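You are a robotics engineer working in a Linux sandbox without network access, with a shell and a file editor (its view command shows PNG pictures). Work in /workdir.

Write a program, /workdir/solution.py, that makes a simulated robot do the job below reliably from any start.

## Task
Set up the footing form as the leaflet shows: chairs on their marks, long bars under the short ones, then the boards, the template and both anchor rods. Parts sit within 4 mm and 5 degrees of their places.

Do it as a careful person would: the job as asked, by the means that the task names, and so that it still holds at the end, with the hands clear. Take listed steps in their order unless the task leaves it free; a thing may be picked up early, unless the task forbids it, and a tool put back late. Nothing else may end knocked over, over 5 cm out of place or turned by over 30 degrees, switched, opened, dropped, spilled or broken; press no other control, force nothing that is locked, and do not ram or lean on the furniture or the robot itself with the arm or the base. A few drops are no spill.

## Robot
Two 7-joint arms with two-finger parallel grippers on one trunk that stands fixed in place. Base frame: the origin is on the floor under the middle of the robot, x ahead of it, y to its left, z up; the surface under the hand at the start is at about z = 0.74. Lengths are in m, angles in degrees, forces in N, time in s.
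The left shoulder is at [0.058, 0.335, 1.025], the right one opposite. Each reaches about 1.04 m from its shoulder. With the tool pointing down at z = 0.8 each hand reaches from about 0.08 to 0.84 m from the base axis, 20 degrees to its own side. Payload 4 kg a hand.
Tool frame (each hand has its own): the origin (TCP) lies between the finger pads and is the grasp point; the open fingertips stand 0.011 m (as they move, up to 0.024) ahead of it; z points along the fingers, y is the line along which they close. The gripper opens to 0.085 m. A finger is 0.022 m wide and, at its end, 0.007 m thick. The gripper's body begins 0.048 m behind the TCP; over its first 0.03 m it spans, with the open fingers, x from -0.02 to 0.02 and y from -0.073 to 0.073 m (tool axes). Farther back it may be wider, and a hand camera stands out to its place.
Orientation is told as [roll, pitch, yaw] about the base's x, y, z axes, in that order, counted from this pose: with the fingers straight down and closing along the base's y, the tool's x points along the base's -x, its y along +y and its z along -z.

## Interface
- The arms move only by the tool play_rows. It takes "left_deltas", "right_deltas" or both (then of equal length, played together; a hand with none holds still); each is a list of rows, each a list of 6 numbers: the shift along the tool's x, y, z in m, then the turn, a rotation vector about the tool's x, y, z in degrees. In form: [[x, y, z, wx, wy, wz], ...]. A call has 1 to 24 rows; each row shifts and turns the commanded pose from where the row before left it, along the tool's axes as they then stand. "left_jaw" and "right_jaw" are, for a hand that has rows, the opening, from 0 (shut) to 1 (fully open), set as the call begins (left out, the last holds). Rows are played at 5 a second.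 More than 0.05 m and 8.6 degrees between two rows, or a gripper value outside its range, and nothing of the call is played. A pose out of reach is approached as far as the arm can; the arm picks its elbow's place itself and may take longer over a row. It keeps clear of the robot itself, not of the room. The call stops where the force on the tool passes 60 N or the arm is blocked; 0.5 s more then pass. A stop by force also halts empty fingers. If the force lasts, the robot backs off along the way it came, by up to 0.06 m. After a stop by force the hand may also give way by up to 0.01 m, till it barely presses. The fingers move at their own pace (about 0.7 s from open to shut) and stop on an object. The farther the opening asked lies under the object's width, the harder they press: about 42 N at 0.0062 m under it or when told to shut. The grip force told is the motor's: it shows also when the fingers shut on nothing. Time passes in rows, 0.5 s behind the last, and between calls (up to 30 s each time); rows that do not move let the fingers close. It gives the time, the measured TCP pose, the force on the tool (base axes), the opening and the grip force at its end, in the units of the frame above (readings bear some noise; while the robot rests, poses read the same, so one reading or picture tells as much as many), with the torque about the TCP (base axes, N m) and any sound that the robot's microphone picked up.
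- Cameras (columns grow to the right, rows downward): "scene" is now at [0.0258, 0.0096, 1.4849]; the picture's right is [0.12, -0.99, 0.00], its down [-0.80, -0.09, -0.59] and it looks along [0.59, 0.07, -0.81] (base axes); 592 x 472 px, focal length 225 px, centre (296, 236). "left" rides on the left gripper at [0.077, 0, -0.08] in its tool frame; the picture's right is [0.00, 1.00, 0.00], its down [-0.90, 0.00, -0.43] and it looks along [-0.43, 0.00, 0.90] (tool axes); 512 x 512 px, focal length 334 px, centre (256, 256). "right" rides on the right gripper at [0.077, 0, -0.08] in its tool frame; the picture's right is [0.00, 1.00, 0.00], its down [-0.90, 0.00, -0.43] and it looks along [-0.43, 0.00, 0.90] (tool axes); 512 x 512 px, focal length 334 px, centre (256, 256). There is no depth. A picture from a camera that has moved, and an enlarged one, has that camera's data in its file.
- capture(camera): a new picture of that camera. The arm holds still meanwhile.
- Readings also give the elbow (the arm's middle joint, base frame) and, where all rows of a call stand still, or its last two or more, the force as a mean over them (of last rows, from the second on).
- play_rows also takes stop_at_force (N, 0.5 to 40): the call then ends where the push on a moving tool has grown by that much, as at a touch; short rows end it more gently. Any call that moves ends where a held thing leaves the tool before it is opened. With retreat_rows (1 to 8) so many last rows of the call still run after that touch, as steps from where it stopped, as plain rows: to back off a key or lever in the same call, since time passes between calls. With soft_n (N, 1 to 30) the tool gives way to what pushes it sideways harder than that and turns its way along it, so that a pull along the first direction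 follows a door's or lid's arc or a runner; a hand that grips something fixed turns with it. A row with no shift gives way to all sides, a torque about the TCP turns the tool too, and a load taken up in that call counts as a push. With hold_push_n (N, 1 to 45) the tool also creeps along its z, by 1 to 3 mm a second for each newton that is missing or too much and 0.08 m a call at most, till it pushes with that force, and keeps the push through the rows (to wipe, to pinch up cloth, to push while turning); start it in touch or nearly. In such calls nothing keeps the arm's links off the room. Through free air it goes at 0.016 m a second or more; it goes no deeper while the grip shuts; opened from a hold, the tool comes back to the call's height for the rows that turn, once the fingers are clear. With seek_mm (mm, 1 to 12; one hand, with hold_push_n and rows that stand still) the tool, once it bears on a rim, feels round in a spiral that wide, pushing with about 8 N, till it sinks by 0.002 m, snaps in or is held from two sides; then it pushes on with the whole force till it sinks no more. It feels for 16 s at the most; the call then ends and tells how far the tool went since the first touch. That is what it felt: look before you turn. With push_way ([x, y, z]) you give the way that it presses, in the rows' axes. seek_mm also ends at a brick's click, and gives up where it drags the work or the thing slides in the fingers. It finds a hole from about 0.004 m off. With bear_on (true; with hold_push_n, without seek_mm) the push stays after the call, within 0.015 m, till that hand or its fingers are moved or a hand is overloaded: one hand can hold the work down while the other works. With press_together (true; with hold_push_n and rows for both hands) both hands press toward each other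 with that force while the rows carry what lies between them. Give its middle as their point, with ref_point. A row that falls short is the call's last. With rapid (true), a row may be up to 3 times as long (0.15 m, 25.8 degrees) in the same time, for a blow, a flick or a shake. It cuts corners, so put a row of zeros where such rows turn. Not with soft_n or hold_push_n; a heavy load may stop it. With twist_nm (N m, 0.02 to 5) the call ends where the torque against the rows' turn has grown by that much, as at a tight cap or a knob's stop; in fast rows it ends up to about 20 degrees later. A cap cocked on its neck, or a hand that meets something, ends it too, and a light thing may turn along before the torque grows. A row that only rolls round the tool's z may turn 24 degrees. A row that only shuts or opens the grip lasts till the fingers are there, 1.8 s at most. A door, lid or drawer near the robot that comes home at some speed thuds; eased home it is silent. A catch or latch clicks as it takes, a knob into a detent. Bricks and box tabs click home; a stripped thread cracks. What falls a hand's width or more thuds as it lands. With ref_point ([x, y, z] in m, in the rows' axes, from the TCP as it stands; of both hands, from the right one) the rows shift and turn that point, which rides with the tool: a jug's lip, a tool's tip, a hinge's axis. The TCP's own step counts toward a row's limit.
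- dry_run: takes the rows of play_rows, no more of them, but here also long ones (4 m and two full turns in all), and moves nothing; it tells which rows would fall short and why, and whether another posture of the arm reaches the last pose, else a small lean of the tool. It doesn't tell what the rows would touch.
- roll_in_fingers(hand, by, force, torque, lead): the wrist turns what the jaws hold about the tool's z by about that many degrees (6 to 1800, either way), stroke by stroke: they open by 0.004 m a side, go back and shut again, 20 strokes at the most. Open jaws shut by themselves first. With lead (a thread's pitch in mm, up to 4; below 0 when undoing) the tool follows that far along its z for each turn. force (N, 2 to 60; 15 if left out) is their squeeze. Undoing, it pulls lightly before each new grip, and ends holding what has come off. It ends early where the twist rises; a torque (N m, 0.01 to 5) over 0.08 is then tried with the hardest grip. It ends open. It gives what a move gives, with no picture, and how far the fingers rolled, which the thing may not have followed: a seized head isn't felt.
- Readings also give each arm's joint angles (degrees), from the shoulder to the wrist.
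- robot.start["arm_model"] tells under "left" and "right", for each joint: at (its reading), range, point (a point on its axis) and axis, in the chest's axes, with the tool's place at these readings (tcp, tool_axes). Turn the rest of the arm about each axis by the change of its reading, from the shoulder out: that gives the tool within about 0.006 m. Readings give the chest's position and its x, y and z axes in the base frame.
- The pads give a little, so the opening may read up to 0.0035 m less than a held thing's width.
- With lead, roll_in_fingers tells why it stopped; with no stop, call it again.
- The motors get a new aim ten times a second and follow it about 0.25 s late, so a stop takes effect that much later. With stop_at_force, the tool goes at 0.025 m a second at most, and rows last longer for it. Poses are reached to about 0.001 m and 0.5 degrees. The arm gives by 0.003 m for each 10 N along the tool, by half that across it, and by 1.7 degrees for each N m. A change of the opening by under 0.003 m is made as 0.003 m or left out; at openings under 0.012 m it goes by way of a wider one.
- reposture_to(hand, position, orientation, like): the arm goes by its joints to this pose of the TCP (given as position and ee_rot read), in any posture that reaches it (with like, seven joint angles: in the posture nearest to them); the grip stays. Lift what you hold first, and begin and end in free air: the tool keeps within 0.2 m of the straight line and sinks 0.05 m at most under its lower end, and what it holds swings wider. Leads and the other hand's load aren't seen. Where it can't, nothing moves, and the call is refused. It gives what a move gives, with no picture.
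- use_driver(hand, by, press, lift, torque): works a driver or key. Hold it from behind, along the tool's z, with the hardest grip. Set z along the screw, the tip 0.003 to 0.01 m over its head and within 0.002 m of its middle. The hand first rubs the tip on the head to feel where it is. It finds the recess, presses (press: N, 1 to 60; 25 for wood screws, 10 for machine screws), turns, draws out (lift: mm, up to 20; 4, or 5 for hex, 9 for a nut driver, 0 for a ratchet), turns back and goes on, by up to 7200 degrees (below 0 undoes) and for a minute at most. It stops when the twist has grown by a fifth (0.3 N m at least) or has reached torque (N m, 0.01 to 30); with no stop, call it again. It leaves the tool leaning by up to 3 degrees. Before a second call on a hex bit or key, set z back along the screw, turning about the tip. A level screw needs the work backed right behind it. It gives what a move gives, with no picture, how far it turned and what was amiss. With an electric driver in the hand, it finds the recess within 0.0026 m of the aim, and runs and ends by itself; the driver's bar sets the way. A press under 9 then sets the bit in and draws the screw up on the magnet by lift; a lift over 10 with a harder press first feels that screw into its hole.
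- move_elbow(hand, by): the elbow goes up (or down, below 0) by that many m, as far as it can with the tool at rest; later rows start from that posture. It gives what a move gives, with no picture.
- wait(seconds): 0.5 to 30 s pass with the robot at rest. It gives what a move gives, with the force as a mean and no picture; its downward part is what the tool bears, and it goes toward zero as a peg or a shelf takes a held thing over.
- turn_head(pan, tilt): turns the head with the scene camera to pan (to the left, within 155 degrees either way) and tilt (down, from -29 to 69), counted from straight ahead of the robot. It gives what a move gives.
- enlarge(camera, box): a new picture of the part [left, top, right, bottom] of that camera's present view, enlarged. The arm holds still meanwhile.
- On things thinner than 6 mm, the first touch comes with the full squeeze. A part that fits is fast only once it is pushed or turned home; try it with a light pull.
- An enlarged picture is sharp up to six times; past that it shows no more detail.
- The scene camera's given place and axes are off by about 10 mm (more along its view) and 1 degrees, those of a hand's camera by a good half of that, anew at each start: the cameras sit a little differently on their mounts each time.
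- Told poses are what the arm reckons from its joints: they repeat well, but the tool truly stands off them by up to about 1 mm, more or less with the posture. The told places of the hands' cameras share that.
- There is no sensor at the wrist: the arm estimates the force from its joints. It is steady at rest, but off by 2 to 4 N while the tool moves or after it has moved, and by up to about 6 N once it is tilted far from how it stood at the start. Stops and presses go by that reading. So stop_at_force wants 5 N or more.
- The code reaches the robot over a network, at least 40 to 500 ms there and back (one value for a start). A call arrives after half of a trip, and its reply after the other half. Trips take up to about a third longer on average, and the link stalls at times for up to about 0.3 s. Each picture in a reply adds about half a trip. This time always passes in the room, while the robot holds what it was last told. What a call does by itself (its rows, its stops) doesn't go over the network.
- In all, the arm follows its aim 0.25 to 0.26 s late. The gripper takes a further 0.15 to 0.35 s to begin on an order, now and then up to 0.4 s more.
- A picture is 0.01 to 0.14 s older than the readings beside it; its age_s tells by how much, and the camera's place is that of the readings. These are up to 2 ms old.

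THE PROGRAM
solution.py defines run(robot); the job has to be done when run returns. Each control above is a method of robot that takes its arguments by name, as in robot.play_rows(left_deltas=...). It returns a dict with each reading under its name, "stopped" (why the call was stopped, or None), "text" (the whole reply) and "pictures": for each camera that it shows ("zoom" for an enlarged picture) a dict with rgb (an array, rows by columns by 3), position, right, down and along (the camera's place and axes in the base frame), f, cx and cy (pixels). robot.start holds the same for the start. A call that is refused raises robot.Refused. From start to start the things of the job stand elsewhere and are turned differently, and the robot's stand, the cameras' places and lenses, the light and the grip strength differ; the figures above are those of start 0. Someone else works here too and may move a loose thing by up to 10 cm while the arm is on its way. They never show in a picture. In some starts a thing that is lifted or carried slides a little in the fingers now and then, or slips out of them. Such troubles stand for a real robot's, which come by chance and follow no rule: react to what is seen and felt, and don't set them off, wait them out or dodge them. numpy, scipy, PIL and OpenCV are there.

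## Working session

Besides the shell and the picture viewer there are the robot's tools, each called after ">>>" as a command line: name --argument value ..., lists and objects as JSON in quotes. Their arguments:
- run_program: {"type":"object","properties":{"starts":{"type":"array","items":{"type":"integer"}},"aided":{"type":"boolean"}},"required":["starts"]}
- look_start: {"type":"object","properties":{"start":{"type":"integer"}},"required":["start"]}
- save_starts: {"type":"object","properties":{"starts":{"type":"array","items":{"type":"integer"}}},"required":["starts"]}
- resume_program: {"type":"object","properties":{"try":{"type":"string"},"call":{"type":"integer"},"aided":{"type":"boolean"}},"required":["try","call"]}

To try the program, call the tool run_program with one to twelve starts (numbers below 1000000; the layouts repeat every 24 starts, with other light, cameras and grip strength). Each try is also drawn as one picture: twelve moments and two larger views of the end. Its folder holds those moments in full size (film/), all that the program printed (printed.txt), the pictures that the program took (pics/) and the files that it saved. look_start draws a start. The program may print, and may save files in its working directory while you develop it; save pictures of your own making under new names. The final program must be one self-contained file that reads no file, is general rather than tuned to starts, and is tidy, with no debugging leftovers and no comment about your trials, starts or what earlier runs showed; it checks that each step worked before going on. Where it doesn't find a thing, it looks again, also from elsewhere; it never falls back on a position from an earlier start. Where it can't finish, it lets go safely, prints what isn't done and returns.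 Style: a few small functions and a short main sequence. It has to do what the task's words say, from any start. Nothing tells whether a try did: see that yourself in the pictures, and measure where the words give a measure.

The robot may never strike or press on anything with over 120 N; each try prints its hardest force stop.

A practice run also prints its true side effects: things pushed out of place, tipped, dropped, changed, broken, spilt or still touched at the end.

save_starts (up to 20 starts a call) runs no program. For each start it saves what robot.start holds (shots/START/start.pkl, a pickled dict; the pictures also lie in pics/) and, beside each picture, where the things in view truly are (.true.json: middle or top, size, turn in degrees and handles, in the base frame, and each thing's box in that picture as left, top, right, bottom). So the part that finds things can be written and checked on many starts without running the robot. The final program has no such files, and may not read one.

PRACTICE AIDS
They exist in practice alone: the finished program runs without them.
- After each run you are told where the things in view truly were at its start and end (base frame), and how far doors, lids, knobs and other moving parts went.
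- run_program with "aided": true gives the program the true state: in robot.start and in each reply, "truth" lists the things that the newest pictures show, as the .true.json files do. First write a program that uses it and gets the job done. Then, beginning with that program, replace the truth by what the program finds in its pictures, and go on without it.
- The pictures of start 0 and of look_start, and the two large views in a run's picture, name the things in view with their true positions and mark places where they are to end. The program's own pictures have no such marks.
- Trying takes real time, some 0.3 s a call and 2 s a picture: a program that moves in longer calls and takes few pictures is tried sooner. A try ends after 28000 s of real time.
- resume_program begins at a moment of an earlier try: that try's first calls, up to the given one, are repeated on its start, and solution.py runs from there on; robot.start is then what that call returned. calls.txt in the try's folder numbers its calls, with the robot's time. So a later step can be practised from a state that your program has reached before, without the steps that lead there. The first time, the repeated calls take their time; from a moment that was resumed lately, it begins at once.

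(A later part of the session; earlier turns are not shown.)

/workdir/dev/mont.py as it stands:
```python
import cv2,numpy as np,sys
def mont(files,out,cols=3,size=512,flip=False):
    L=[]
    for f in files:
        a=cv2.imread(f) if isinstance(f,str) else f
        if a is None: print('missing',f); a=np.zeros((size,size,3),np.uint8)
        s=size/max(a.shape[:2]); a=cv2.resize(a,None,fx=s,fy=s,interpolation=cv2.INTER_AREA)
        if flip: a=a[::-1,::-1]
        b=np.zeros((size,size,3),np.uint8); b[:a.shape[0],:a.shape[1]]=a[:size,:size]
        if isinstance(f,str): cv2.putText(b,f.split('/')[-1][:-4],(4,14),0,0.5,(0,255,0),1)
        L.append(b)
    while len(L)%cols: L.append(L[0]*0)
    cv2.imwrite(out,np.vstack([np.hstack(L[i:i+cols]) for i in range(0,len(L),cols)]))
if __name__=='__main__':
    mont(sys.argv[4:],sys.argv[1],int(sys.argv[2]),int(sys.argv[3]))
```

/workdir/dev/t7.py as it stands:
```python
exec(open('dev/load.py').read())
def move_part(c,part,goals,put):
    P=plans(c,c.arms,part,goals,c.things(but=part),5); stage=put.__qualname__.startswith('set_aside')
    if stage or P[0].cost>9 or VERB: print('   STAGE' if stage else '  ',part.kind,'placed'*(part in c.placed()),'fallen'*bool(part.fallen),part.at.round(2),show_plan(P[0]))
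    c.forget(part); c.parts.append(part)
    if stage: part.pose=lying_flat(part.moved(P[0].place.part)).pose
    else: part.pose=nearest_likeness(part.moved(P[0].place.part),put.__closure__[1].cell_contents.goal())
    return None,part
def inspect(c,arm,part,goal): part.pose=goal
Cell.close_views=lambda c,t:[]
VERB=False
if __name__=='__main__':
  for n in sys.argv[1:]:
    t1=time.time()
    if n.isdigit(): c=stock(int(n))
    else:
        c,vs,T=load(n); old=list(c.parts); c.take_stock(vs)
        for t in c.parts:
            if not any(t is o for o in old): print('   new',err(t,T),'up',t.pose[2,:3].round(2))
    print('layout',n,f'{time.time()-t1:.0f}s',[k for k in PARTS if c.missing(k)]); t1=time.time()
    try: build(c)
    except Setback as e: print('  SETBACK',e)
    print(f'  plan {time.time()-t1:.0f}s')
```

```bash
cd /workdir && cat src/d_find.py
```

```text
# ---------------------------------------------------------------- finding things

WORKSPACE = (0.34, 1.06, -0.9, 0.9)
GRID = 0.002


def area_around(point, half):
    return point[0] - half, point[0] + half, point[1] - half, point[1] + half


def level_grid(area, z, step):
    x, y = np.meshgrid(np.arange(area[0], area[1], step), np.arange(area[2], area[3], step))
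    return np.stack([x, y, np.full_like(x, z)], -1)


def bench_colours(view):
    """Log colours of the picture where the bench top would be."""
    points = level_grid((0.45, 0.95, -0.65, 0.7), TABLE, 0.008).reshape(-1, 3)
    points = points[view.sees(points)]
    return np.log(lookup(view.rgb, view.project(points)[None])[0] + 4) if len(points) else np.full((1, 3), 5.0)


def bench_tint(views):
    """The colour cast of a camera, from the greyest part of what it sees."""
    colours = np.vstack([bench_colours(view) for view in views])
    tints = colours - colours.mean(1, keepdims=True)
    tint = np.zeros(3)
    for _ in range(3):
        away = norm(tints - tint, axis=1)
        tint = np.median(tints[away <= np.percentile(away, 40)], 0)
    return tint


def cue(view, name):
    """How well each pixel fits a material, from 0 to 1."""
    if not view.cues:
        colours = np.log(cv2.GaussianBlur(view.rgb, (0, 0), 0.8) + 4) - view.tint
        bench = bench_colours(view) - view.tint
        greyness = bench.std(1)
        light = colours.mean(2) - np.median(bench[greyness <= max(np.percentile(greyness, 15), 0.03)])
        red, yellow = colours[..., 0] - colours[..., 1], colours[..., 1] - colours[..., 2]
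        blue = -red - yellow
        blue_around = (cv2.medianBlur(np.uint8(128 + 250 * blue * (abs(blue) < 0.08)), 51) - 127.5) / 250
        cues = {
            "orange": ramp(red, 0.28, 0.42) * ramp(yellow, 0.12, 0.22) * ramp(colours[..., 0], 3.9, 4.3),
            "yellow": ramp(yellow - abs(red), 0.2, 0.35),
            "rust": ramp(red, 0.07, 0.15) * ramp(-red, -0.55, -0.42) * ramp(red - yellow, -0.02, 0.05),
            "pale": ramp(light, 0.08, 0.24) * ramp(-yellow, -0.5, -0.35),
            "steel": ramp(blue - blue_around, 0.015, 0.06),
        }
        cues["orange"] = np.maximum(cues["orange"], view.glare)
        cues["dark rust"] = cues["rust"] * ramp(-light, 0.1, 0.35)
        cues["wood"] = np.maximum(cues["pale"], ramp(yellow, 0.16, 0.24) * ramp(light, -0.4, -0.1))
        cues["timber"] = np.maximum(cues["pale"], ramp(yellow - red, -0.1, -0.05) * ramp(yellow, 0.13, 0.18))
        rust_light = cv2.blur(cues["rust"] * light, (61, 61)) / (cv2.blur(cues["rust"], (61, 61)) + 0.01)
        cues["darker rust"] = cv2.morphologyEx(cues["rust"] * ramp(rust_light - light, 0.03, 0.2), cv2.MORPH_CLOSE,
                                               cv2.getStructuringElement(cv2.MORPH_ELLIPSE, (9, 9)))
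        cues["paper"] = cues["pale"] * ramp(blue, -0.03, 0.02)
        cues["bench"] = ramp(-np.hypot(red, yellow), -0.1, -0.06) * ramp(light, -0.9, -0.6)
        view.cues = {key: value.astype(np.float32) for key, value in cues.items()}
    return view.cues[name]


def plan_view(views, material, points, others=()):
    """How well the views agree that the points of a level grid are of that material."""
    image, seen = np.zeros((2, *points.shape[:2]), np.float32)
    for view in views:
        pixels = view.project(points)
        free = lookup(view.free(others, points[0, 0, 2] + 0.002), pixels)
        image += free * lookup(cue(view, material), pixels)
        seen += free
    return image / np.maximum(seen, 1)


def find_bench(views):
    """The area of the bench top, as far back as the arms reach."""
    points = level_grid(WORKSPACE, TABLE, 0.004)
    grey = cv2.morphologyEx(np.uint8(plan_view(views, "bench", points) > 0.5), cv2.MORPH_OPEN, np.ones((5, 5)))
    rows = np.nonzero(grey.mean(1) > 0.4)[0]
    if len(rows) < 50:
        raise Setback("the bench top does not show")
    columns = np.nonzero(grey[rows].mean(0) > 0.4)[0]
    return points[0, columns[0], 0], WORKSPACE[1], points[rows[0], 0, 1], points[rows[-1], 0, 1]


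class Pattern:
    """How a thing at rest looks from above: patches of one material at one height over its support.

    The patches are (x, y) ranges about the thing's place; rest is its pose in that place.
    None of the material shows in a rim around the patches, nor in the hollow between them.
    """

    def __init__(self, material, height, patches, least, step=3, rim=0.009, hollow=(0, 0), rest=np.eye(4)):
        self.material, self.height, self.patches = material, height, patches
        self.least, self.step, self.rim, self.hollow, self.rest = least, step, rim, hollow, rest

    def kernel(self, yaw, side):
        """The patches less their rim: all of it, or on one side alone."""
        half = int((max(np.hypot(max(map(abs, x)), max(map(abs, y))) for x, y in self.patches) + self.rim) / GRID) + 2
        mask = np.zeros((2 * half + 1,) * 2, np.uint8)
        for x, y in self.patches:
            corners = apply(flat(0, 0, 0, yaw), [(x[i], y[j], 0) for i, j in ((0, 0), (0, 1), (1, 1), (1, 0))])
            cv2.fillConvexPoly(mask, np.int32((corners[:, :2] / GRID + half) * 16), 1, shift=4)
        away = cv2.distanceTransform(1 - mask, cv2.DIST_L2, 3) * GRID
        local = apply(flat(0, 0, 0, -yaw), level_grid((-half, half + 1) * 2, 0, 1) * GRID)
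        rim = (away > 0.003) & (away < self.rim) & (side * local[..., 1] >= 0)
        rim = rim * np.where(abs(local[..., 0]) > max(max(x) for x, _ in self.patches), 4, 1)
        hollow = (abs(local[..., :2]) < self.hollow).all(2)
        return np.float32(mask / mask.sum() - rim / max(rim.sum(), 1) - hollow / max(hollow.sum(), 1))

    def places(self, views, others, area, support, most=12):
        """The best matches in a plan view made of all the views, as level poses on the support."""
        points = level_grid(area, support + self.height, GRID)
        image = plan_view(views, self.material, points, others)
        rows, columns = np.nonzero(image > 0.4)
        if len(rows) < 20:
            return []
        crop = np.s_[max(rows.min() - 20, 0):rows.max() + 20, max(columns.min() - 20, 0):columns.max() + 20]
        image, points = image[crop], points[crop]
        best, yaws = np.zeros_like(image), np.zeros_like(image)
        for yaw in np.arange(0, 180, self.step) * DEG:
            score = np.min([cv2.filter2D(image, -1, self.kernel(yaw, side), borderType=cv2.BORDER_CONSTANT)
                            for side in (both(1) if self.material == "steel" else [0])], 0)
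            yaws[score > best] = yaw
            best = np.maximum(best, score)
        found = []
        while len(found) < most and best.max() > self.least:
            at = np.unravel_index(best.argmax(), best.shape)
            found.append(flat(*points[at][:2], support, yaws[at]))
            local = abs(apply(inv(found[-1]), points))
            best[(local[..., 0] < max(1.8 * self.patches[0][0][1], 0.025)) & (local[..., 1] < 0.02)] = 0
        return found


ROD_LYING = frame((0.022, 0, WASHER), (0, -np.arcsin((WASHER - 0.006) / (ROD_BELOW - 0.002)), 0))
CHAIR_LYING = frame((-0.025, 0, 0.02), (0, 96.5 * DEG, 0))
BOARD_LYING = frame((0, HIGH / 2, THICK / 2), (np.pi / 2, 0, 0))
BAR_LYING = frame((0, 0, BAR / 2))
CLEATS = [((sign * 0.147, sign * 0.166), both(0.07)) for sign in (1, -1)] + \
         [(both(0.08), (sign * 0.1215, sign * 0.1405)) for sign in (1, -1)]
BEAMS = [(both(0.085), (sign * 0.048, sign * 0.067)) for sign in (1, -1)] + \
        [((sign * 0.069, sign * 0.083), both(0.048)) for sign in (1, -1)]


def strip(length, width):
    return [(both(length / 2), both(width / 2))]


PATTERNS = {
    "casting board": Pattern("wood", PLATE + 0.012, CLEATS, 0.2, 2, 0.012, (0.135, 0.11)),
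    "rod block": Pattern("pale", 0.04, strip(0.13, 0.058), 0.5, 5),
    "bar rest": Pattern("pale", 0.018, BEAMS, 0.25),
    "short board": Pattern("pale", HIGH, strip(0.28, 0.017), 0.35, 2),
    "long board": Pattern("pale", HIGH, strip(0.33, 0.017), 0.35, 2),
    "template": Pattern("yellow", THICK, strip(0.316, 0.036), 0.3),
    "long bar": Pattern("dark rust", 0.008, strip(0.21, 0.01), 0.35, rest=BAR_LYING),
    "short bar": Pattern("dark rust", 0.008, strip(0.16, 0.01), 0.35, rest=BAR_LYING),
    "rod": Pattern("steel", 0.013, strip(0.113, 0.01), 0.15, 5, rest=ROD_LYING),
    "chair": Pattern("orange", 0.022, strip(0.03, 0.03), 0.33, 180, 0.035),
}
FALLEN = {"short board": BOARD_LYING, "long board": BOARD_LYING, "chair": CHAIR_LYING}
TUMBLED_CUES = {"pale": ("timber", "timber"), "dark rust": ("dark rust", "darker rust")}
RESTING = (0.008, 0.008, 1e-4, 1e-4, 1e-4, 0.08)
SEATED = (0.0015, 0.0015, 1e-4, 1e-3, 1e-3, 0.02)
UNSEATED = (0.005, 0.005, 0.004, 0.04, 0.04, 0.06)
LEANING = {
    "long bar": (0.008, 0.008, 0.003, 1e-4, 0.02, 0.06), "short bar": (0.008, 0.008, 0.003, 1e-4, 0.03, 0.06),
    "rod": (0.008, 0.006, 0.002, 1e-4, 0.06, 0.08), "chair": (0.005, 0.005, 0.001, 0.01, 0.01, 0.15),
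    "template": (0.008, 0.008, 0.003, 0.03, 0.02, 0.06),
}


def rests(thing):
    """The pose in which the thing is to stand and, if it has fallen over, the one in which it lies."""
    standing = PATTERNS[thing.kind].rest
    return [standing, FALLEN[thing.kind]] if thing.fallen and thing.kind in FALLEN else [standing]


def heading_of(thing):
    return yaw_of(thing.pose @ inv(rests(thing)[-1]))


def lying_flat(thing, others=()):
    """The thing if it lay flat where it is: on the bench, on the casting board, or a bar in the bar rest."""
    support = TABLE
    for other in others:
        x, y, _ = abs(apply(inv(other.pose), thing.middle))
        support += GROOVE * (other.kind == "bar rest" and thing.kind.endswith("bar") and x < 0.07 and y < 0.05)
        support += PLATE * (other.kind == "casting board" and other.spans(thing.middle))
    level = thing.moved(flat(0, 0, support, heading_of(thing)) @ rests(thing)[-1])
    return level.moved(frame((thing.middle - level.middle) * (1, 1, 0)) @ level.pose)


def best_views(thing, views, others):
    core = apply(thing.pose, thing.shape.core)
    worths = {view: view.sees(core, others).mean() * view.focal / norm(view.eye - thing.at) for view in views}
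    return sorted((view for view in views if worths[view] > 0), key=worths.get)[-4:]


def settle(thing, views, others, base=None):
    """A thing at rest, fitted to the few views that show it best; one in the form is measured against the base."""
    best = best_views(thing, views, others)
    if not best:
        return thing.moved(thing.pose)
    if base:
        return refine(thing, best, others, SEATED, [base], frame(thing.middle), (0.004, 0.0015))
    if thing.fallen and len(best) > 1:
        return loosely_fitted(thing, best, others)
    sigma, pivot = LEANING.get(thing.kind), flat(*thing.middle, heading_of(thing))
    if sigma is None or len(best) == 1:
        return refine(thing, best, others, RESTING, pivot=pivot)
    free = refine(thing, best, others, sigma, pivot=pivot)
    level = lying_flat(free, others)
    rise = free.middle[2] - level.middle[2]
    if rise > 0.004:
        return free
    level = refine(level, best, others, RESTING, pivot=frame(level.middle))
    return free if rise > -0.001 and free.share > level.share + 0.08 else level


def cover(kind, poses, views, others, body=None):
    """For each pose, how much of the thing's body falls on its material in the views."""
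    body = SHAPES[kind].core if body is None else body
    points = np.stack([apply(pose, body) for pose in poses])
    total, count = np.zeros(len(poses)), 1e-9
    for view in views:
        clear = view.sees(points[len(poses) // 2], others)
        if clear.any():
            total += lookup(cue(view, PATTERNS[kind].material), view.project(points[:, clear])).sum(1)
            count += clear.sum()
    return total / count


def guesses(kind, place, views, others):
    """The poses that a thing may have at a place; for a chair, the one near it that covers the most orange."""
    if kind != "chair":
        return [place @ flat(0, 0, 0, turn) @ PATTERNS[kind].rest for turn in (0, np.pi)[:1 + (kind == "rod")]]
    for reach, yaws in ((0.016, np.arange(0, 90, 10) * DEG), (0.004, np.linspace(-9, 9, 5) * DEG)):
        steps = np.linspace(-reach, reach, 7)
        tries = [place @ flat(x, y, 0, yaw) for x, y, yaw in product(steps, steps, yaws)]
        place = tries[cover(kind, tries, views, others).argmax()]
    return [place]


def clashes(thing, others, share=0.15):
    """Whether the thing takes up the same room as one of the others."""
    return any(np.mean(one.distance(apply(two.pose, two.shape.core), 0.002) < 0.001) > share
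               for other in others for one, two in ((thing, other), (other, thing)))


def credible(thing, views, others):
    share, covered = {"orange": (0.6, 0.7), "yellow": (0.6, 0.6), "dark rust": (0.6, 0.6), "steel": (0.72, 0.15),
                      "pale": (0.63, 0)}[PATTERNS[thing.kind].material]
    return thing.share > share and thing.count > 90 and cover(thing.kind, [thing.pose], views, others)[0] >= covered


def merit(thing, views, others):
    """Ranks rival fits. A bar that goes on beyond one of its ends is another bar."""
    beyond = np.outer(thing.shape.bounds[1, 0] + np.array([0.008, 0.016, 0.024]), (1, 0, 0))
    overhang = max(cover(thing.kind, [thing.pose], views, others, sign * beyond)[0] for sign in (-1, 1))
    return (thing.share - 0.4 - 0.25 * overhang * ("bar" in thing.kind)) * thing.count ** 0.3


def best_near(thing, views, others):
    """A long thing also fits fairly well when shifted along itself or onto a shadow, so its place is searched for."""
    best, step = settle(thing, views, others), np.ptp(thing.shape.bounds[:, 0]) / 20
    jumps = [flat(count * step, 0, 0) for count in (-1, 1, -2, 2, -3, 3, -4, 4)]
    for jump in jumps + [flat(0, y, 0, y / step / 10) for y in both(0.005)]:
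        if 0.4 < best.share < 0.8 and thing.kind in ("short board", "long board", "template", "rod"):
            fit = settle(thing.moved(best.pose @ jump), views, others)
            best = fit if fit.share > best.share + 0.03 else best
    return best


def evidence(view, kind, others, bench, base):
    """How each pixel speaks for (1) or against (-1) an unknown thing of that kind; 0 where it cannot tell."""
    material, level = PATTERNS[kind].material, TABLE + PLATE + 0.002
    on_bench, on_plate = (2 * cue(view, name) - 1 for name in TUMBLED_CUES.get(material, [material] * 2))
    values = np.where(view.free([base], TABLE), on_bench, on_plate)
    alike = [other for other in others if other.kind not in PARTS or PATTERNS[other.kind].material == material]
    values = np.where(view.free(others, level), values, np.maximum(values, 0) * view.free(alike, level))
    rays = np.dstack([*(np.indices(values.shape)[::-1] - view.centre[:, None, None]), np.full(values.shape, view.focal)])
    rays = rays @ view.pose[:3, :3].T
    ground = view.eye[:2] + rays[..., :2] * (TABLE - view.eye[2]) / np.minimum(rays[..., 2:], -1)
    return np.float32(values * ((ground > bench[::2]) & (ground < np.add(bench[1::2], (0.1, 0)))).all(2))


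def climb(kind, seeds, images, base):
    """The thing in the pose whose outline takes in the most evidence, out of many tried through the seed points."""
    chance, count = np.random.default_rng(0), 2000
    bounds, boxes = SHAPES[kind].bounds, np.array(SHAPES[kind].boxes)
    middle, size, volumes = bounds.mean(0), bounds[1] - bounds[0], np.ptp(boxes, axis=1).prod(1)
    body = chance.uniform(*chance.choice(boxes, 1000, p=volumes / volumes.sum()).transpose(1, 0, 2)) - middle
    turns = Rotation.from_euler("xyz", chance.uniform(-1, 1, (count, 3)) * (np.pi, 0.3, np.pi))
    places = chance.choice(seeds, count) - turns.apply(chance.choice(body, count))
    for step, kept in zip(np.geomspace(0.012, 0.001, 24), np.geomspace(200, 4, 24).astype(int)):
        axes = turns.inv().as_matrix()
        points = body[:np.clip(10000 // kept, 60, len(body))] @ axes + places[:, None]
        scores = -200 * np.maximum(TABLE + PLATE * base.spans(points) - 0.001 - points[..., 2], 0).max(1)
        for view, image in images:
            outline = 1 if kind == "chair" else abs(axes @ unit(view.eye - places)[..., None])[..., 0] @ (size.min() / size)
            scores += outline * lookup(image, view.project(points)).mean(1)
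        scores = scores.reshape(count, -1)
        best = (np.arange(count) * scores.shape[1] + scores.argmax(1))[np.argsort(-scores.max(1))[:kept]].repeat(8)
        steps = chance.normal(0, step, (2, len(best), 3)) * (np.arange(len(best)) % 8 > 0)[:, None]
        steps *= chance.integers(0, 2, steps.shape)
        places, count = places[best] + turns[best].apply(steps[0]), kept
        turns = turns[best] * Rotation.from_rotvec(2 * steps[1] / np.sqrt(size @ size - size ** 2))
    return Thing(kind, frame(places[0], turns[0].as_rotvec()) @ frame(-middle))


def upright(thing):
    """A round thing, or a template, has the same look in poses of which this is the plainest."""
    rolls = np.arange(0, 360, 1 if thing.kind in ROUND else 180 if thing.kind == "template" else 360)
    middle = frame(thing.shape.bounds.mean(0))
    thing.pose = max((thing.pose @ middle @ frame(turn=(roll * DEG, 0, 0)) @ inv(middle) for roll in rolls),
                     key=lambda pose: pose[2, 2])
    return thing


def tumbled(kind, count, views, others, bench, base):
    """Fits of things that may lie any way up, where their material is unaccounted for; the best come first."""
    images = [(view, evidence(view, kind, others, bench, base)) for view in views]
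    grid = np.vstack([level_grid(bench, TABLE + z, 0.004) for z in (0.006, 0.018, 0.03, 0.045, 0.06, 0.08, 0.1, 0.12)])
    values = np.array([lookup(image, view.project(grid)) for view, image in images])
    scores = values.sum(0) / ((values != 0).sum(0) + 1.5)
    seeds, fits = grid[scores > max(0.45 * scores.max(), 0.05)], []
    seeds = seeds[np.min([other.distance(seeds, 0.003) for other in others], 0) > 0.002]
    for _ in range(7 + count):
        if len(seeds) < 8 or sum(fit.share > 0.82 and fit.count > 150 for fit in fits) >= count:
            break
        guess = climb(kind, seeds, [pair for pair in images if pair[0].shows(pair[0].project(seeds)).any()], base)
        seeds, middle = seeds[guess.distance(seeds, 0.03) > 0.02], frame(guess.shape.bounds.mean(0))
        flips = [guess.moved(guess.pose @ middle @ frame(turn=(0, flip, 0)) @ inv(middle)) for flip in (0, np.pi)]
        fit = max((loosely_fitted(upright(flip), views, others) for flip in flips), key=lambda fit: fit.share)
        fits += [fit] * (not clashes(fit, others))
    return sorted(fits, key=lambda fit: -merit(fit, views, others))


def loosely_fitted(thing, views, others):
    """The thing fitted to the views that show it best, free in all six ways."""
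    best, sizes = best_views(thing, views, others), np.ptp(thing.shape.bounds, axis=0)
    turns = 0.01 / np.sqrt(sizes @ sizes - sizes ** 2) * (0.001 if thing.kind in ROUND else 1, 1, 1)
    pivot = thing.pose @ frame(thing.shape.bounds.mean(0))
    return refine(thing, best, others, (0.008, 0.005, 0.005, *turns), (), pivot, (0.008, 0.004, 0.002)) if best else thing


def detect(wanted, views, others, bench, fits=()):
    """The likeliest things that stand or lie on the bench or are among the fits, as many as the list of kinds names."""
    found, area = list(fits), np.add(bench, (-0.02, 0, -0.02, 0.02))
    for kind in sorted(set(wanted)):
        for support in (TABLE, TABLE + GROOVE)[:1 + (kind in ("long bar", "short bar"))]:
            for place in PATTERNS[kind].places(views, others, area, support):
                near = [view for view in views if view.shows(view.project(place[:3, 3]), -60)]
                things = [Thing(kind, pose) for pose in guesses(kind, place, near, others)]
                found += [best_near(thing, near, others) for thing in things if not clashes(thing, others, 0.35)]
    kept = []
    for thing in sorted(found, key=lambda fit: -merit(fit, views, others)):
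        known = [*kept, *others]
        if sum(other.kind == thing.kind for other in kept) < wanted.count(thing.kind) and not clashes(thing, known):
            thing = best_near(thing, views, known)
            kept += [thing] * int(credible(thing, views, known))
    return kept


def detect_in_form(kind, pose, views, others, base):
    """The part that sits in that pose or is caught over it at one end or both, in a list that is empty without it."""
    length = np.ptp(SHAPES[kind].bounds[:, 0])
    caught = [raised(pose, height * (1 - abs(end) / 2)) @ frame(turn=(0, end * height / (0.8 * length), 0))
              for height, end in product((0.015, NOTCH_DEPTH), (-1, 0, 1)) if height < length / 5]
    views = best_views(Thing(kind, pose), views, others)
    fits = [refine(guess, views, others, UNSEATED, [base], frame(guess.middle), (0.008, 0.004, 0.0015))
            for guess in (Thing(kind, start) for start in [pose, *caught]) if views]
    return sorted((fit for fit in fits if credible(fit, views, others)), key=lambda fit: -fit.share)[:1]


def find_leaflet(view):
    """From the lower edge of the largest sheet of paper at the back of the bench."""
    points = level_grid((0.8, 1.2, -0.5, 0.6), TABLE, 0.004)
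    pixels = view.project(points)
    paper = np.uint8(lookup(cue(view, "paper"), pixels) * view.shows(pixels) > 0.5)
    count, labels, stats, _ = cv2.connectedComponentsWithStats(cv2.morphologyEx(paper, cv2.MORPH_OPEN, np.ones((3, 3))))
    if count < 2 or stats[1:, 4].max() < 800:
        return []
    sheet = labels == 1 + stats[1:, 4].argmax()
    rows = np.nonzero(sheet.any(1))[0]
    edge = points[rows, sheet[rows].argmax(1), :2]
    slope = np.median((edge[20:, 0] - edge[:-20, 0]) / (edge[20:, 1] - edge[:-20, 1]))
    offset = np.median(edge[:, 0] - slope * edge[:, 1])
    span = edge[abs(edge[:, 0] - slope * edge[:, 1] - offset) < 0.008, 1]
    middle = (span.min() + span.max()) / 2
    return [Thing("leaflet", flat(offset + slope * middle, middle, TABLE, -np.arctan(slope)))]


# ---------------------------------------------------------------- calibration

def sight_casting_board(view, area):
    """The casting board as one view shows it, free in all six ways, in a list that is empty without it."""
    for place in PATTERNS["casting board"].places([view], [], area, TABLE, most=4):
        board = Thing("casting board", raised(place, PLATE))
        board = refine(board, [view], [], (0.01, 0.01, 0.02, 0.03, 0.03, 0.03), widths=(0.018, 0.01, 0.005, 0.002))
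        if board.share > 0.6 and board.count > 200:
            return [board]
    return []


def sight_fingertips(pictures):
    """Where the camera sits on the hand, judged by the open fingertips alone, and that sighting."""
    view = View({**pictures[0], "rgb": np.max([picture["rgb"] for picture in pictures], 0)}, CAMERA)
    tips = refine(Thing("fingertips", np.eye(4)), [view], [], [0.008] * 3 + [1e-4] * 3,
                  widths=(0.013, 0.006, 0.003, 0.001))
    view.pose = inv(tips.pose) @ CAMERA
    return view, tips.moved(np.eye(4))


def solve_mount(sightings, fingertips):
    """How a hand camera sits on its hand, and where that arm has the casting board.

    Each sighting is a view, taken to be from the fingertips' mount, and the thing as it showed there.
    """
    first = sightings[0][1]
    level = flat(*first.at[:2], TABLE + PLATE, yaw_of(first.pose))
    sigma = np.array([0.01] * 3 + [0.02] * 3 + [0.03, 0.03, 0.001, 0.003, 0.003, 0.03])

    def misses(values):
        parts = [values / sigma]
        for view, thing in [*sightings, fingertips]:
            points = thing.shape.edges[::len(thing.shape.edges) // 12, :3]
            modelled = np.eye(4)
            if thing.kind == "casting board":
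                modelled = level @ nudge(values[6:]) @ flat(0, 0, 0, np.pi * (thing.pose[:3, 0] @ level[:3, 0] < 0))
            pixels = view.pixels(apply(inv(view.pose @ nudge(values)) @ modelled, points))
            parts.append((pixels - view.project(apply(thing.pose, points))).ravel() / 1.5)
        return np.concatenate(parts)

    values = least_squares(misses, np.zeros(12), x_scale=sigma, loss="soft_l1").x
    return fingertips[0].pose @ nudge(values), level @ nudge(values[6:])
```

```bash
cd /workdir && cat dev/load.py; free -m; /usr/bin/time -v python3 dev/t7.py runs/022_start102/data0.pkl 2>&1 | grep -E "new|layout|plan|Maximum res|Elapsed|rror" | cut -c1-150
```

```text
import pickle,sys,glob,time
sys.path.insert(0,'/workdir/dev')
from mont import mont
for f in sorted(glob.glob('/workdir/src/*.py')): exec(compile(open(f).read(),f,'exec'))
exec(open('/workdir/dev/common.py').read())
def unpack(d):
    bl=[]
    if d['rgb'].ndim<3: d['rgb']=cv2.imdecode(d['rgb'],1)
    for k,p,b,cy in d['blockers']:
        sh=Shape(); sh.boxes=b; sh.cylinders=[x[:3] for x in cy]; bl.append(Thing(k,p,sh))
    return View(d,d['pose'],bl,d['tint'])
def load(path):
    import os
    if os.path.isdir(path): path+='/data.pkl' if os.path.exists(path+'/data.pkl') else '/data0.pkl'
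    V,T,S,B,*more=pickle.load(open(path,'rb'))
    c=Cell(type('R',(),{'start':S})()); c.base=Thing('casting board',B); c.slots=form_slots(B)
    if more:
        c.fixtures,c.parts=[[Thing(k,p) for k,p in L] for L in more[:2]]; c.setbacks=more[2]; c.fixtures[:1]=[c.base]
        for slot in c.slots: slot.part=next((p for p in c.parts if slot.holds(p)),None)
    return c,[unpack(d) for d in V],T
def loadm(path):
    d,part,others,anchors,pivot,T=pickle.load(open(path,'rb'))
    mk=lambda L:[Thing(k,p) for k,p in L]
    return [unpack(x) for x in d],mk(part)[0],mk(others),mk(anchors),pivot,T
def stock(n):
    S,F,P,B=pickle.load(open(f'/workdir/stock/{n}.pkl','rb')); c=Cell(type('R',(),{'start':S})())
    c.fixtures,c.parts=[[Thing(k,p) for k,p in L] for L in (F,P)]; c.base=c.fixtures[0]; c.slots=form_slots(c.base.pose); c.bench=B
    return c
               total        used        free      shared  buff/cache   available
Mem:            3984         362        2841          13        1014        3622
Swap:              0           0           0
```

```bash
cd /workdir && cat src/b_view.py src/c_arm.py
```

```text
# ---------------------------------------------------------------- pictures and edge fitting

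class View:
    """A picture, the pose of its camera, and the parts of the robot that may be in the way."""

    def __init__(self, picture, pose, blockers=(), tint=0.0):
        self.rgb, self.tint, self.cues = picture["rgb"].astype(np.float32), tint, {}
        self.focal, self.centre = picture["f"], np.array([picture["cx"], picture["cy"]]) - 0.5
        self.pose, self.blockers = pose, blockers

    @property
    def eye(self):
        return self.pose[:3, 3]

    @cached_property
    def glare(self):
        """Where orange is so brightly lit that it has lost most of its red."""
        red, green, blue = np.moveaxis(np.log(self.rgb + 4) - self.tint, 2, 0)
        return ramp(self.rgb[..., 0], 185, 205) * ramp(red - green, 0.12, 0.18) * ramp(green - blue, 0.22, 0.3)

    @cached_property
    def redness(self):
        """A picture in which only the chairs stand out, whatever light falls on them."""
        rgb = self.rgb / np.exp(self.tint)
        redness = np.maximum(300 * (rgb[..., 0] - rgb[..., 1]) / (rgb.sum(2) + 25), 25 + 45 * self.glare)
        return np.float32(np.dstack([redness] * 3))

    def pixels(self, seen):
        """Of points in the camera's frame."""
        return seen[..., :2] / np.maximum(seen[..., 2:], 1e-3) * self.focal + self.centre

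    def project(self, points):
        return self.pixels(apply(inv(self.pose), points))

    def shows(self, pixels, margin=3):
        return ((pixels > margin) & (pixels < np.array(self.rgb.shape[1::-1]) - 1 - margin)).all(-1)

    def sees(self, points, things=()):
        clear = self.shows(self.project(points))
        for thing in [*self.blockers, *things]:
            clear[clear] = ~thing.hides(points[clear], self.eye)
        return clear

    def free(self, things, level):
        """A mask of the pixels in which nothing known stands over that level."""
        mask = np.zeros(self.rgb.shape[:2], np.float32)
        mask[2:-2, 2:-2] = 1
        for thing in [*self.blockers, *things]:
            for corners in thing.corners.reshape(-1, 8, 3):
                seen = apply(inv(self.pose), np.maximum(corners, (-np.inf, -np.inf, level)))
                if corners[:, 2].max() > level and seen[:, 2].min() > 0.01:
                    cv2.fillConvexPoly(mask, cv2.convexHull(np.int32(self.pixels(seen).round())), 0)
        return mask


def told_pose(picture):
    axes = Rotation.from_matrix(np.c_[picture["right"], picture["down"], picture["along"]])
    return frame(picture["position"], axes.as_rotvec())


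def lookup(image, pixels):
    pixels = pixels.astype(np.float32)
    return cv2.remap(image, pixels[..., 0], pixels[..., 1], cv2.INTER_LINEAR, borderMode=cv2.BORDER_REPLICATE)


class Trace:
    """The edge samples of a thing that a view shows, and the picture's edges next to them."""

    def __init__(self, view, thing, others):
        eye = apply(inv(thing.pose), view.eye)
        samples = thing.shape.samples(eye)
        rays = samples[:, :3] - eye
        across = np.cross(unit(rays), samples[:, 3:6])
        apart = norm(across, axis=1) * thing.shape.spacing * view.focal / norm(rays, axis=1)
        keep = np.diff(np.cumsum(np.minimum(apart / 2, 1)) // 1, prepend=0) > 0
        self.view, self.image, self.vagueness = view, view.rgb, thing.shape.vagueness
        self.sided = thing.kind == "chair" or not (thing.kind == "rod" or thing.fallen)
        if thing.kind == "chair":
            beyond = [apply(thing.pose, eye + 2 * (rays + side * unit(across))) for side in both(0.001)]
            left, right = (thing.hides(points, view.eye) for points in beyond)
            samples[:, 6:], keep, self.image = unit(across) * (right - 0.5)[:, None], keep & (left != right), view.redness
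        self.samples = samples[keep][view.sees(apply(thing.pose, samples[keep, :3]), [thing, *others])]
        self.points, self.met = self.samples[:, :3], np.zeros(len(self.samples), bool)

    def search(self, seen_pose, width):
        """Looks across each sample for the strongest few edges within about that distance."""
        def pixels(offsets):
            return self.view.pixels(apply(seen_pose, self.points + 1e-4 * offsets))
        scale = self.view.focal / apply(seen_pose, self.points)[:, 2]
        self.width, self.slack = np.clip(round(width * np.median(scale)), 3, 45), np.maximum(0.00035 * scale, 0.7)
        self.origin = pixels(0)
        tangent = unit(pixels(self.samples[:, 3:6]) - self.origin)
        self.normal = tangent[:, ::-1] * (1, -1)
        side = np.sign(((pixels(self.samples[:, 6:]) - self.origin) * self.normal).sum(1))
        self.swell, polarity = side * np.hypot(0.4, self.vagueness * scale), (side * self.sided)[:, None]
        steps = np.arange(-self.width - 3, self.width + 3.1, 0.5)
        across = self.origin[:, None] + steps[:, None] * self.normal[:, None]
        colours = sum(lookup(self.image, across + k * tangent[:, None]) for k in (-2, -1, 0, 1, 2)) / 5
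        slope = 2 * gaussian_filter1d(colours, 1.5, axis=1, order=1)
        strength = np.where(polarity, polarity * slope.mean(2), norm(slope, axis=2) / 1.73)
        left, middle, right = strength[:, 4:-6], strength[:, 5:-5], strength[:, 6:-4]
        peaks = np.where((middle > left) & (middle >= right), middle, 0)
        fine = steps[5:-5] + 0.25 * (left - right) / np.minimum(left - 2 * middle + right, -1e-6)
        best = np.argsort(-peaks, axis=1)[:, :4]
        peaks = np.take_along_axis(peaks, best, 1)
        self.found = np.take_along_axis(fine, best, 1)
        self.weight = np.clip((peaks - 1.5) / 5, 0, 1) * np.clip(peaks / (0.5 * peaks[:, :1] + 1e-6), 0, 1)

    def offsets(self, seen_pose):
        return ((self.view.pixels(apply(seen_pose, self.points)) - self.origin) * self.normal).sum(1)

    def pull(self, offsets, narrowing):
        """How far each sample lies from its likely edge, and the weight of that."""
        spread = np.maximum(self.width / narrowing, self.slack)
        misses = self.found - offsets[:, None]
        likely = self.weight * np.exp(-0.5 * (misses / spread[:, None]) ** 2)
        total = likely.sum(1)
        miss, sure = (likely * misses).sum(1) / (total + 1e-9), total / (total + 0.2)
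        self.met = (sure > 0.4) & (abs(miss) < 1.7 * self.slack)
        return miss, sure / np.maximum(spread, 1) ** 2


def align(pairs, arrange, sigma, widths):
    """Finds the parameters, each with its prior spread, that lay the models on the pictures' edges.

    pairs holds (view, thing, other things); arrange gives, for each pair, the thing's pose in the
    camera's frame. The bright parts of each pair may also look a little swollen or shrunk.
    Returns the parameters and the last trace of each pair.
    """
    sigma = np.array(sigma, float)
    values = np.zeros(len(sigma))
    for width in widths:
        poses = arrange(values)
        traces = [Trace(view, thing.moved(view.pose @ pose), others) for (view, thing, others), pose in zip(pairs, poses)]
        live = [(i, trace) for i, trace in enumerate(traces) if len(trace.points)]
        if not live:
            break
        for i, trace in live:
            trace.search(poses[i], width)

        def offsets(parameters):
            moved = arrange(parameters)
            return np.concatenate([trace.offsets(moved[i]) for i, trace in live])

        slopes = np.stack([offsets(values + step) / 1e-5 for step in 1e-5 * np.eye(len(sigma))], 1)
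        slopes = np.hstack([slopes, block_diag(*[trace.swell[:, None] for _, trace in live])])
        begun, firmness = np.r_[values, np.zeros(len(live))], np.r_[sigma ** -2, np.ones(len(live))]
        cuts, change = np.cumsum([len(trace.points) for _, trace in live])[:-1], np.zeros(len(begun))
        for narrowing in np.geomspace(2, 6, 8):
            now = np.split(slopes @ change, cuts)
            misses, weights = np.hstack([trace.pull(part, narrowing) for (_, trace), part in zip(live, now)])
            normal = slopes.T @ (weights[:, None] * slopes) + np.diag(firmness)
            change += np.linalg.solve(normal, slopes.T @ (weights * misses) - firmness * (begun + change))
        values = values + change[:len(sigma)]
    return values, traces


def refine(thing, views, others, sigma, anchors=(), pivot=None, widths=(0.008, 0.003)):
    """The thing fitted to the views. It may move as sigma says, in the pivot's axes or its own.

    Each view may be a little off; the anchors, things whose poses are known, set it right.
    """
    pivot, centre = thing.pose if pivot is None else pivot, frame(thing.middle)
    held, backs = inv(pivot) @ thing.pose, [inv(view.pose) @ centre for view in views]
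    pairs = [(view, thing, others) for view in views]
    pairs += [(view, anchor, [thing, *others]) for anchor in anchors for view in views]

    def arrange(values):
        cameras = [back @ nudge(six) @ frame(-thing.middle) for back, six in zip(backs, values[6:].reshape(-1, 6))]
        poses = [pivot @ nudge(values) @ held] + [anchor.pose for anchor in anchors]
        return [camera @ pose for pose in poses for camera in cameras]

    jitter = [0.001] * 3 + [0.002] * 3 if anchors else [0.0005, 0.0005, 0.001] + [0.0005] * 3
    values, traces = align(pairs, arrange, [*sigma, *jitter * len(views)], widths)
    fitted = thing.moved(pivot @ nudge(values) @ held)
    met = np.concatenate([trace.met for trace in traces[:len(views)]])
    lengthwise = np.concatenate([abs(trace.samples[:, 3]) > 0.7 for trace in traces[:len(views)]])
    shares = [met[group].mean() for group in (lengthwise, ~lengthwise) if group.sum() >= 5]
    fitted.share, fitted.count = np.mean(shares or 0), len(met)
    return fitted


# ---------------------------------------------------------------- arms

UPPER_ARM, FOREARM, WRIST, REACH, FULL_OPEN = 0.4208, 0.3143, 0.3095, 0.732, 0.085
CAMERA = frame((0.077, 0, -0.08), (0, -25.5 * DEG, 0)) @ flat(0, 0, 0, np.pi / 2)


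class Setback(Exception):
    """A step that did not work and may be tried again."""


class Arm:
    """One arm. Its poses are the told ones, corrected by what its camera has seen."""

    def __init__(self, cell, name):
        self.cell, self.robot, self.name = cell, cell.robot, name
        self.side = 1 if name == "left" else -1
        self.shoulder = np.add(self.robot.start["chest position"], (0.058, 0.335 * self.side, 0))
        self.home = tool_pose((0.45, 0.6 * self.side, 1.04), 0.5 * self.side)
        self.offset, self.camera, self.tint = np.eye(4), CAMERA, 0.0
        self.aim, self.asked = self.told(), FULL_OPEN
        self.load = None  # the part in the fingers, in the tool's frame
        self.grasp = None  # the same, as it was taken or where it last slid to
        self.plan = None  # how it was taken

    def read(self, what):
        return np.array(self.cell.reply[f"{self.name}_{what}"], float)

    def told(self):
        turn = Rotation.from_euler("xyz", self.read("ee_rot"), degrees=True).as_rotvec()
        return frame(self.read("position"), turn) @ np.diag([-1., 1, -1, 1])

    @property
    def pose(self):
        return self.offset @ self.told()

    @property
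    def opening(self):
        return min(round(float(self.read("opening")), 3), FULL_OPEN)

    @property
    def squeezing(self):
        return self.read("opening") > self.asked + 0.0015

    @property
    def holding(self):
        """Whether the fingers have stopped at the width of the part."""
        width = self.plan.grip.width
        return (self.asked + width) / 2 < self.read("opening") < width + 0.003

    @property
    def carried(self):
        return self.load.moved(self.pose @ self.load.pose)

    @property
    def wound(self):
        """Whether the joints have drifted far from the plain posture with the elbow up."""
        joints = self.read("joint angles")
        return min(joints[[1, 5]]) < 0 or abs(joints[[2, 4]]).max() > 75

    def span(self, tools):
        """From the shoulder to the wrist."""
        return tools[..., :3, 3] - WRIST * tools[..., :3, 2] - self.shoulder

    def twist(self, tools):
        """About how far the last joint stands from the middle of its range."""
        span = self.span(tools)
        return wrap(heading_and_lean(tools)[0] - np.arctan2(span[..., 1], span[..., 0]))

    def strain(self, tools):
        """How awkward each pose is with the elbow up; infinite out of reach."""
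        length, along = norm(self.span(tools), axis=-1), unit(self.span(tools))
        cosine = np.clip((FOREARM ** 2 + length ** 2 - UPPER_ARM ** 2) / (2 * FOREARM * length), -1, 1)[..., None]
        forearm = cosine * along - np.sqrt(1 - cosine ** 2) * unit((0, 0, 1) - along[..., 2:] * along)
        bend = np.arccos(np.clip((forearm * tools[..., :3, 2]).sum(-1), -1, 1)) / DEG
        stoop = np.arccos(np.clip((self.span(tools) - FOREARM * forearm)[..., 2] / UPPER_ARM, -1, 1)) / DEG
        twist = abs(self.twist(tools)) / DEG
        strain = (np.maximum(abs(length - 0.52) - 0.14, 0) / 0.04) ** 2 + (twist / 100) ** 4 \
            + (np.maximum(abs(bend - 55) - 35, 0) / 15) ** 2 + (np.maximum(22 - stoop, 0) / 10) ** 2
        return np.where((length > 0.28) & (length < REACH) & (bend < 112) & (twist < 140), strain, np.inf)

    def drawn_in(self, tool):
        """The pose, moved toward the shoulder on its level if it is out of reach."""
        span = self.span(tool)
        excess = norm(span[:2]) - np.sqrt(max(REACH ** 2 - span[2] ** 2, 0.01))
        return frame(np.r_[-max(excess, 0) * unit(span[:2]), 0]) @ tool

    def between(self, a, b, step=0.045, turn=7.5 * DEG):
        """Poses on the straight way from a to b that keep the last joint inside its range."""
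        (heading, lean), (goal_heading, goal_lean) = heading_and_lean(a), heading_and_lean(b)
        swing = wrap(goal_heading - heading)
        swing += 2 * np.pi * round((self.twist(b) - self.twist(a) - swing) / (2 * np.pi))
        count = max(norm(b[:3, 3] - a[:3, 3]) / step, (abs(swing) + norm(goal_lean - lean)) / turn, 1)
        return [tool_pose(a[:3, 3] + t * (b[:3, 3] - a[:3, 3]), heading + t * swing, lean + t * (goal_lean - lean))
                for t in np.linspace(0, 1, int(np.ceil(count - 0.02)) + 1)[1:]]

    def rows(self, goals, **sizes):
        """The told poses on the way through the goals, and the rows that lead there."""
        poses = [self.aim]
        for goal in goals:
            poses += self.between(poses[-1], inv(self.offset) @ goal, **sizes)
        steps = [inv(a) @ b for a, b in zip(poses, poses[1:])]
        return poses[1:], [np.r_[step[:3, 3], turn_of(step) / DEG].tolist() for step in steps]

    def play(self, rows, aim, **options):
        """Tells whether the rows led to the aim. Rows add up on the commanded pose, so that is kept track of."""
        reply = self.cell.reply = self.robot.play_rows(**{f"{self.name}_deltas": rows}, **options)
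        distance, angle = gap(aim, self.told())
        if reply["stopped"] or "out of reach" in reply["text"]:
            self.aim = self.told()
        else:
            self.aim = aim if options else part_way(aim, self.told(), 0.3 if distance < 0.003 else 1)
        return not reply["stopped"] and distance < 0.008 and angle < 4 * DEG

    def move(self, *goals, step=0.045, **options):
        """Goes through the goals; tells whether it got there."""
        poses, rows = self.rows(goals, step=step)
        return all(self.play(rows[i:i + 24], poses[i:i + 24][-1], **options) for i in range(0, len(rows), 24))

    def set_jaws(self, opening):
        self.asked = float(np.clip(opening, 0, FULL_OPEN))
        self.play([[0.0] * 6] * 2, self.aim, **{f"{self.name}_jaw": self.asked / FULL_OPEN})

    def can_follow(self, goals):
        rows = self.rows(goals, step=0.5, turn=45 * DEG)[1]
        return "fall short" not in self.robot.dry_run(**{f"{self.name}_deltas": rows[:24]})["text"]

    def reposture(self, tool):
        """Goes by the joints to the pose, with the elbow up and the wrist unwound."""
        told = inv(self.offset) @ tool
        angles = Rotation.from_matrix(told[:3, :3] @ np.diag([-1, 1, -1])).as_euler("xyz", degrees=True)
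        bearing = np.arctan2(*self.span(told)[1::-1])
        like = [-self.side * bearing / DEG, 25, 0, 85, 0, 60, -self.side * self.twist(told) / DEG]
        self.cell.reply = self.robot.reposture_to(hand=self.name, position=told[:3, 3].tolist(),
                                                  orientation=angles.tolist(), like=[float(a) for a in like])
        self.aim = self.told()

    def solids(self):
        """The gripper and the links, as they stand."""
        things = [Thing("hand", self.pose, gripper_shape(self.opening))]
        joints = [self.shoulder, self.read("elbow"), self.shoulder + self.span(self.pose)]
        for a, b in zip(joints, joints[1:]):
            link = Shape()
            link.cylinder(-0.05, norm(b - a) + 0.05, 0.06)
            axis = np.cross((1, 0, 0), b - a)
            things.append(Thing("link", frame(a, unit(axis) * np.arctan2(norm(axis), (b - a)[0])), link))
        return things

    def viewpoint(self, target, distance, twist, lean, aside):
        """The tool pose from which the camera looks at the target from that far."""
        bearing = np.arctan2(*(target - self.shoulder)[1::-1])
        tool = tool_pose((0, 0, 0), bearing + twist, lean * np.array([np.cos(bearing + aside), np.sin(bearing + aside)]))
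        return frame(target - apply(tool @ CAMERA, (0, 0, distance))) @ tool


@lru_cache(None)
def hand_points(*openings):
    """Points on the gripper at these openings, and the room that each wants on top of the least."""
    points = np.unique(np.vstack([gripper_shape(opening).skin for opening in openings]), axis=0)
    return points, np.interp(-points[:, 2], (0.015, 0.05, 0.1, 0.3), (0, 0.003, 0.006, 0.02))


def clearance(points, margins, things, limit):
    """The least room between the points, less their margins, and the things, up to the limit."""
    margins = np.broadcast_to(margins, len(points))
    extents = np.reshape([thing.extent for thing in things], (-1, 2, 3))
    low = points[:, 2] - margins - limit < extents[:, 1, 2].max(initial=0)
    columns, margins = points[low].T.copy(), margins[low]
    box = (columns - margins).min(1, initial=np.inf) - limit, (columns + margins).max(1, initial=-np.inf) + limit
    for i in np.nonzero(((extents[:, 0] < box[1]) & (extents[:, 1] > box[0])).all(1))[0]:
        reach = limit + margins
        near = ((columns + reach > extents[i, 0, :, None]) & (columns - reach < extents[i, 1, :, None])).all(0)
        if near.any() and limit >= 0:
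            limit = min(limit, (things[i].distance(columns.T[near], reach[near].max()) - margins[near]).min() + 1e-9)
    return limit
```

```bash
cd /workdir && cat dev/t25.py; cat dev/t22.py; python3 dev/t22.py runs/022_start111/data1.pkl 0.597 0.162 0.78 0.06
```

```text
exec(open('dev/load.py').read())
# general search on saved surveys: args path:kind
def crops(t,vs,others,n=4,size=300):
    ims=[]; R=max(np.ptp(t.shape.bounds,axis=0).max()*0.62,0.05)
    for v in best_views(t,vs,others)[::-1][:n]:
        h=int(R*v.focal/norm(v.eye-t.middle)); im=overlay(v,[t],2,others)
        ims.append(cv2.resize(cv2.getRectSubPix(im,(4*h,4*h),tuple(map(float,v.project(t.middle)*2))),(size,size),interpolation=cv2.INTER_AREA))
    return np.hstack(ims+[np.zeros((size,size,3),np.uint8)]*(n-len(ims)))
if __name__=='__main__':
  rows=[]
  for a in sys.argv[1:]:
    p,kind=a.split(':'); kind=kind.replace('_',' '); c,vs,T=load(p); c.bench=find_bench(vs[:3]); c.recheck_things(vs)
    for t in [t for t in c.loose() if t.kind==kind and (t.fallen or abs(t.at[2]-TABLE)>0.012 and not 'bar' in kind or apart(t,c.base)<0.02)]: c.forget(t)
    t0=time.time(); F=tumbled(kind,vs,c.things(),c.bench,c.base); print(a,'missing',c.missing(kind),f'{time.time()-t0:.1f}s')
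    F.sort(key=lambda f:-merit(f,vs,c.things()))
    for f in F[:4]: print('   ',err(f,T),'up',f.pose[2,:3].round(2),'cred',credible(f,vs,c.things()),'clash',clashes(f,c.things()))
    if F: rows.append(crops(F[0],vs,c.things(),2))
  if len(rows)%2: rows.append(rows[0]*0)
  cv2.imwrite('/tmp/crop.jpg',np.vstack([np.hstack(rows[i:i+2]) for i in range(0,len(rows),2)]))
exec(open('dev/load.py').read())
# crops round a point from all survey views
p=sys.argv[1]; P=np.array([float(x) for x in sys.argv[2:5]]); R=float(sys.argv[5]) if len(sys.argv)>5 else 0.09
c,vs,T=load(p); ims=[]
if len(sys.argv)>6: c.take_stock(vs)
for v in vs:
    px=v.project(P)
    if not v.shows(px,20): continue
    h=int(R*v.focal/norm(v.eye-P)); im=overlay(v,c.parts if len(sys.argv)>6 else [],2,c.things())
    im=cv2.getRectSubPix(im,(4*h,4*h),tuple(map(float,px*2))); ims.append(cv2.resize(im,(400,400),interpolation=cv2.INTER_AREA))
ims=ims[:8]
while len(ims)%4: ims.append(np.zeros_like(ims[0]))
cv2.imwrite('/tmp/crop.jpg' if 'OUT' not in __import__('os').environ else __import__('os').environ['OUT'],np.vstack([np.hstack(ims[i:i+4]) for i in range(0,len(ims),4)]))
print([t for t in T if norm(np.array(t['centre'])-P)<0.03])
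[{'name': 'bar chair', 'centre': [0.596, 0.162, 0.782], 'size': [0.04, 0.04, 0.06], 'yaw': 94.0, 'tilt': 0, 'foot_top_z': [0.752, 0.812]}]
```

```bash
cd /workdir && sed -n '/^class Thing/,$p' src/a_geo.py
```

```text
class Thing:
    """A shape at a pose. A fitted thing also tells what share of how many edge samples were met."""

    def __init__(self, kind, pose, shape=None):
        self.kind, self.pose, self.shape = kind, pose, shape or SHAPES[kind]
        self.share, self.count = 0.0, 0

    @property
    def at(self):
        return self.pose[:3, 3]

    @property
    def corners(self):
        return apply(self.pose, self.shape.corners)

    @property
    def extent(self):
        """The lowest and highest corner of a box around it, in the base's axes."""
        return self.middle + np.outer((-0.5, 0.5), abs(self.pose[:3, :3]) @ self.shape.size)

    @property
    def middle(self):
        return apply(self.pose, self.shape.middle)

    @property
    def fallen(self):
        return self.kind not in ROUND and self.pose[2, 2] < 0.7

    @property
    def confirmed(self):
        return self.share > 0.55 and self.count > 40

    @property
    def refuted(self):
        return self.share < 0.38 and self.count > 70

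    def moved(self, pose):
        return Thing(self.kind, pose, self.shape)

    def stray(self, other):
        """How far the corners of the same thing in another pose are from these, at most."""
        return norm(other.corners - self.corners, axis=1).max()

    def adopt(self, fit):
        """Takes on a new measurement; one that differs by no more than its noise counts half."""
        self.pose = part_way(self.pose, fit.pose, 0.5) if self.stray(fit) < 0.002 else fit.pose

    def distance(self, points, limit=np.inf):
        """Of each point from the thing, up to the limit; below zero inside."""
        (low, high), boxes = self.shape.bounds, np.array(self.shape.boxes)
        local, distances = apply(inv(self.pose), points), np.full(len(points), limit)
        if self.shape.cylinders:
            local[:, 1], local[:, 2] = norm(local[:, 1:], axis=1), 0
        near = ((local > low - limit) & (local < high + limit)).all(1)
        out = np.maximum(boxes[:, 0] - local[near, None], local[near, None] - boxes[:, 1])
        distances[near] = (norm(np.maximum(out, 0), axis=2) + np.minimum(out.max(2), 0)).min(1)
        return np.minimum(distances, limit)

    def spans(self, points):
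        """Which points lie over or under a level thing."""
        return (abs(apply(inv(self.pose), points)[..., :2]) < self.shape.bounds[1, :2] - 0.003).all(-1)

    def hides(self, points, eye):
        """Which points lie behind the thing, seen from the eye."""
        back = inv(self.pose)
        eye = apply(back, eye)
        rays = (apply(back, points) - eye)[:, None] + 1e-9
        enter, leave = crossing(self.shape.bounds[None], eye, rays)
        hidden = ((enter < leave) & (enter < 1) & (leave > 0))[:, 0]
        if not hidden.any():
            return hidden
        rays = rays[hidden]
        enter, leave = crossing(np.array(self.shape.boxes) + [[0.0004], [-0.0004]], eye, rays)
        if self.shape.cylinders:
            radii = np.array([cylinder[2] for cylinder in self.shape.cylinders]) - 0.0004
            square = (rays[..., 1:] ** 2).sum(2)
            middle = -(rays[..., 1:] @ eye[1:]) / square
            spread = middle ** 2 - (eye[1:] @ eye[1:] - radii ** 2) / square
            half = np.where(spread > 0, np.sqrt(abs(spread)), -1)
            enter, leave = np.maximum(enter, middle - half), np.minimum(leave, middle + half)
        hidden[hidden] = ((enter < leave) & (enter < 1) & (enter > 0)).any(1)
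        return hidden
```

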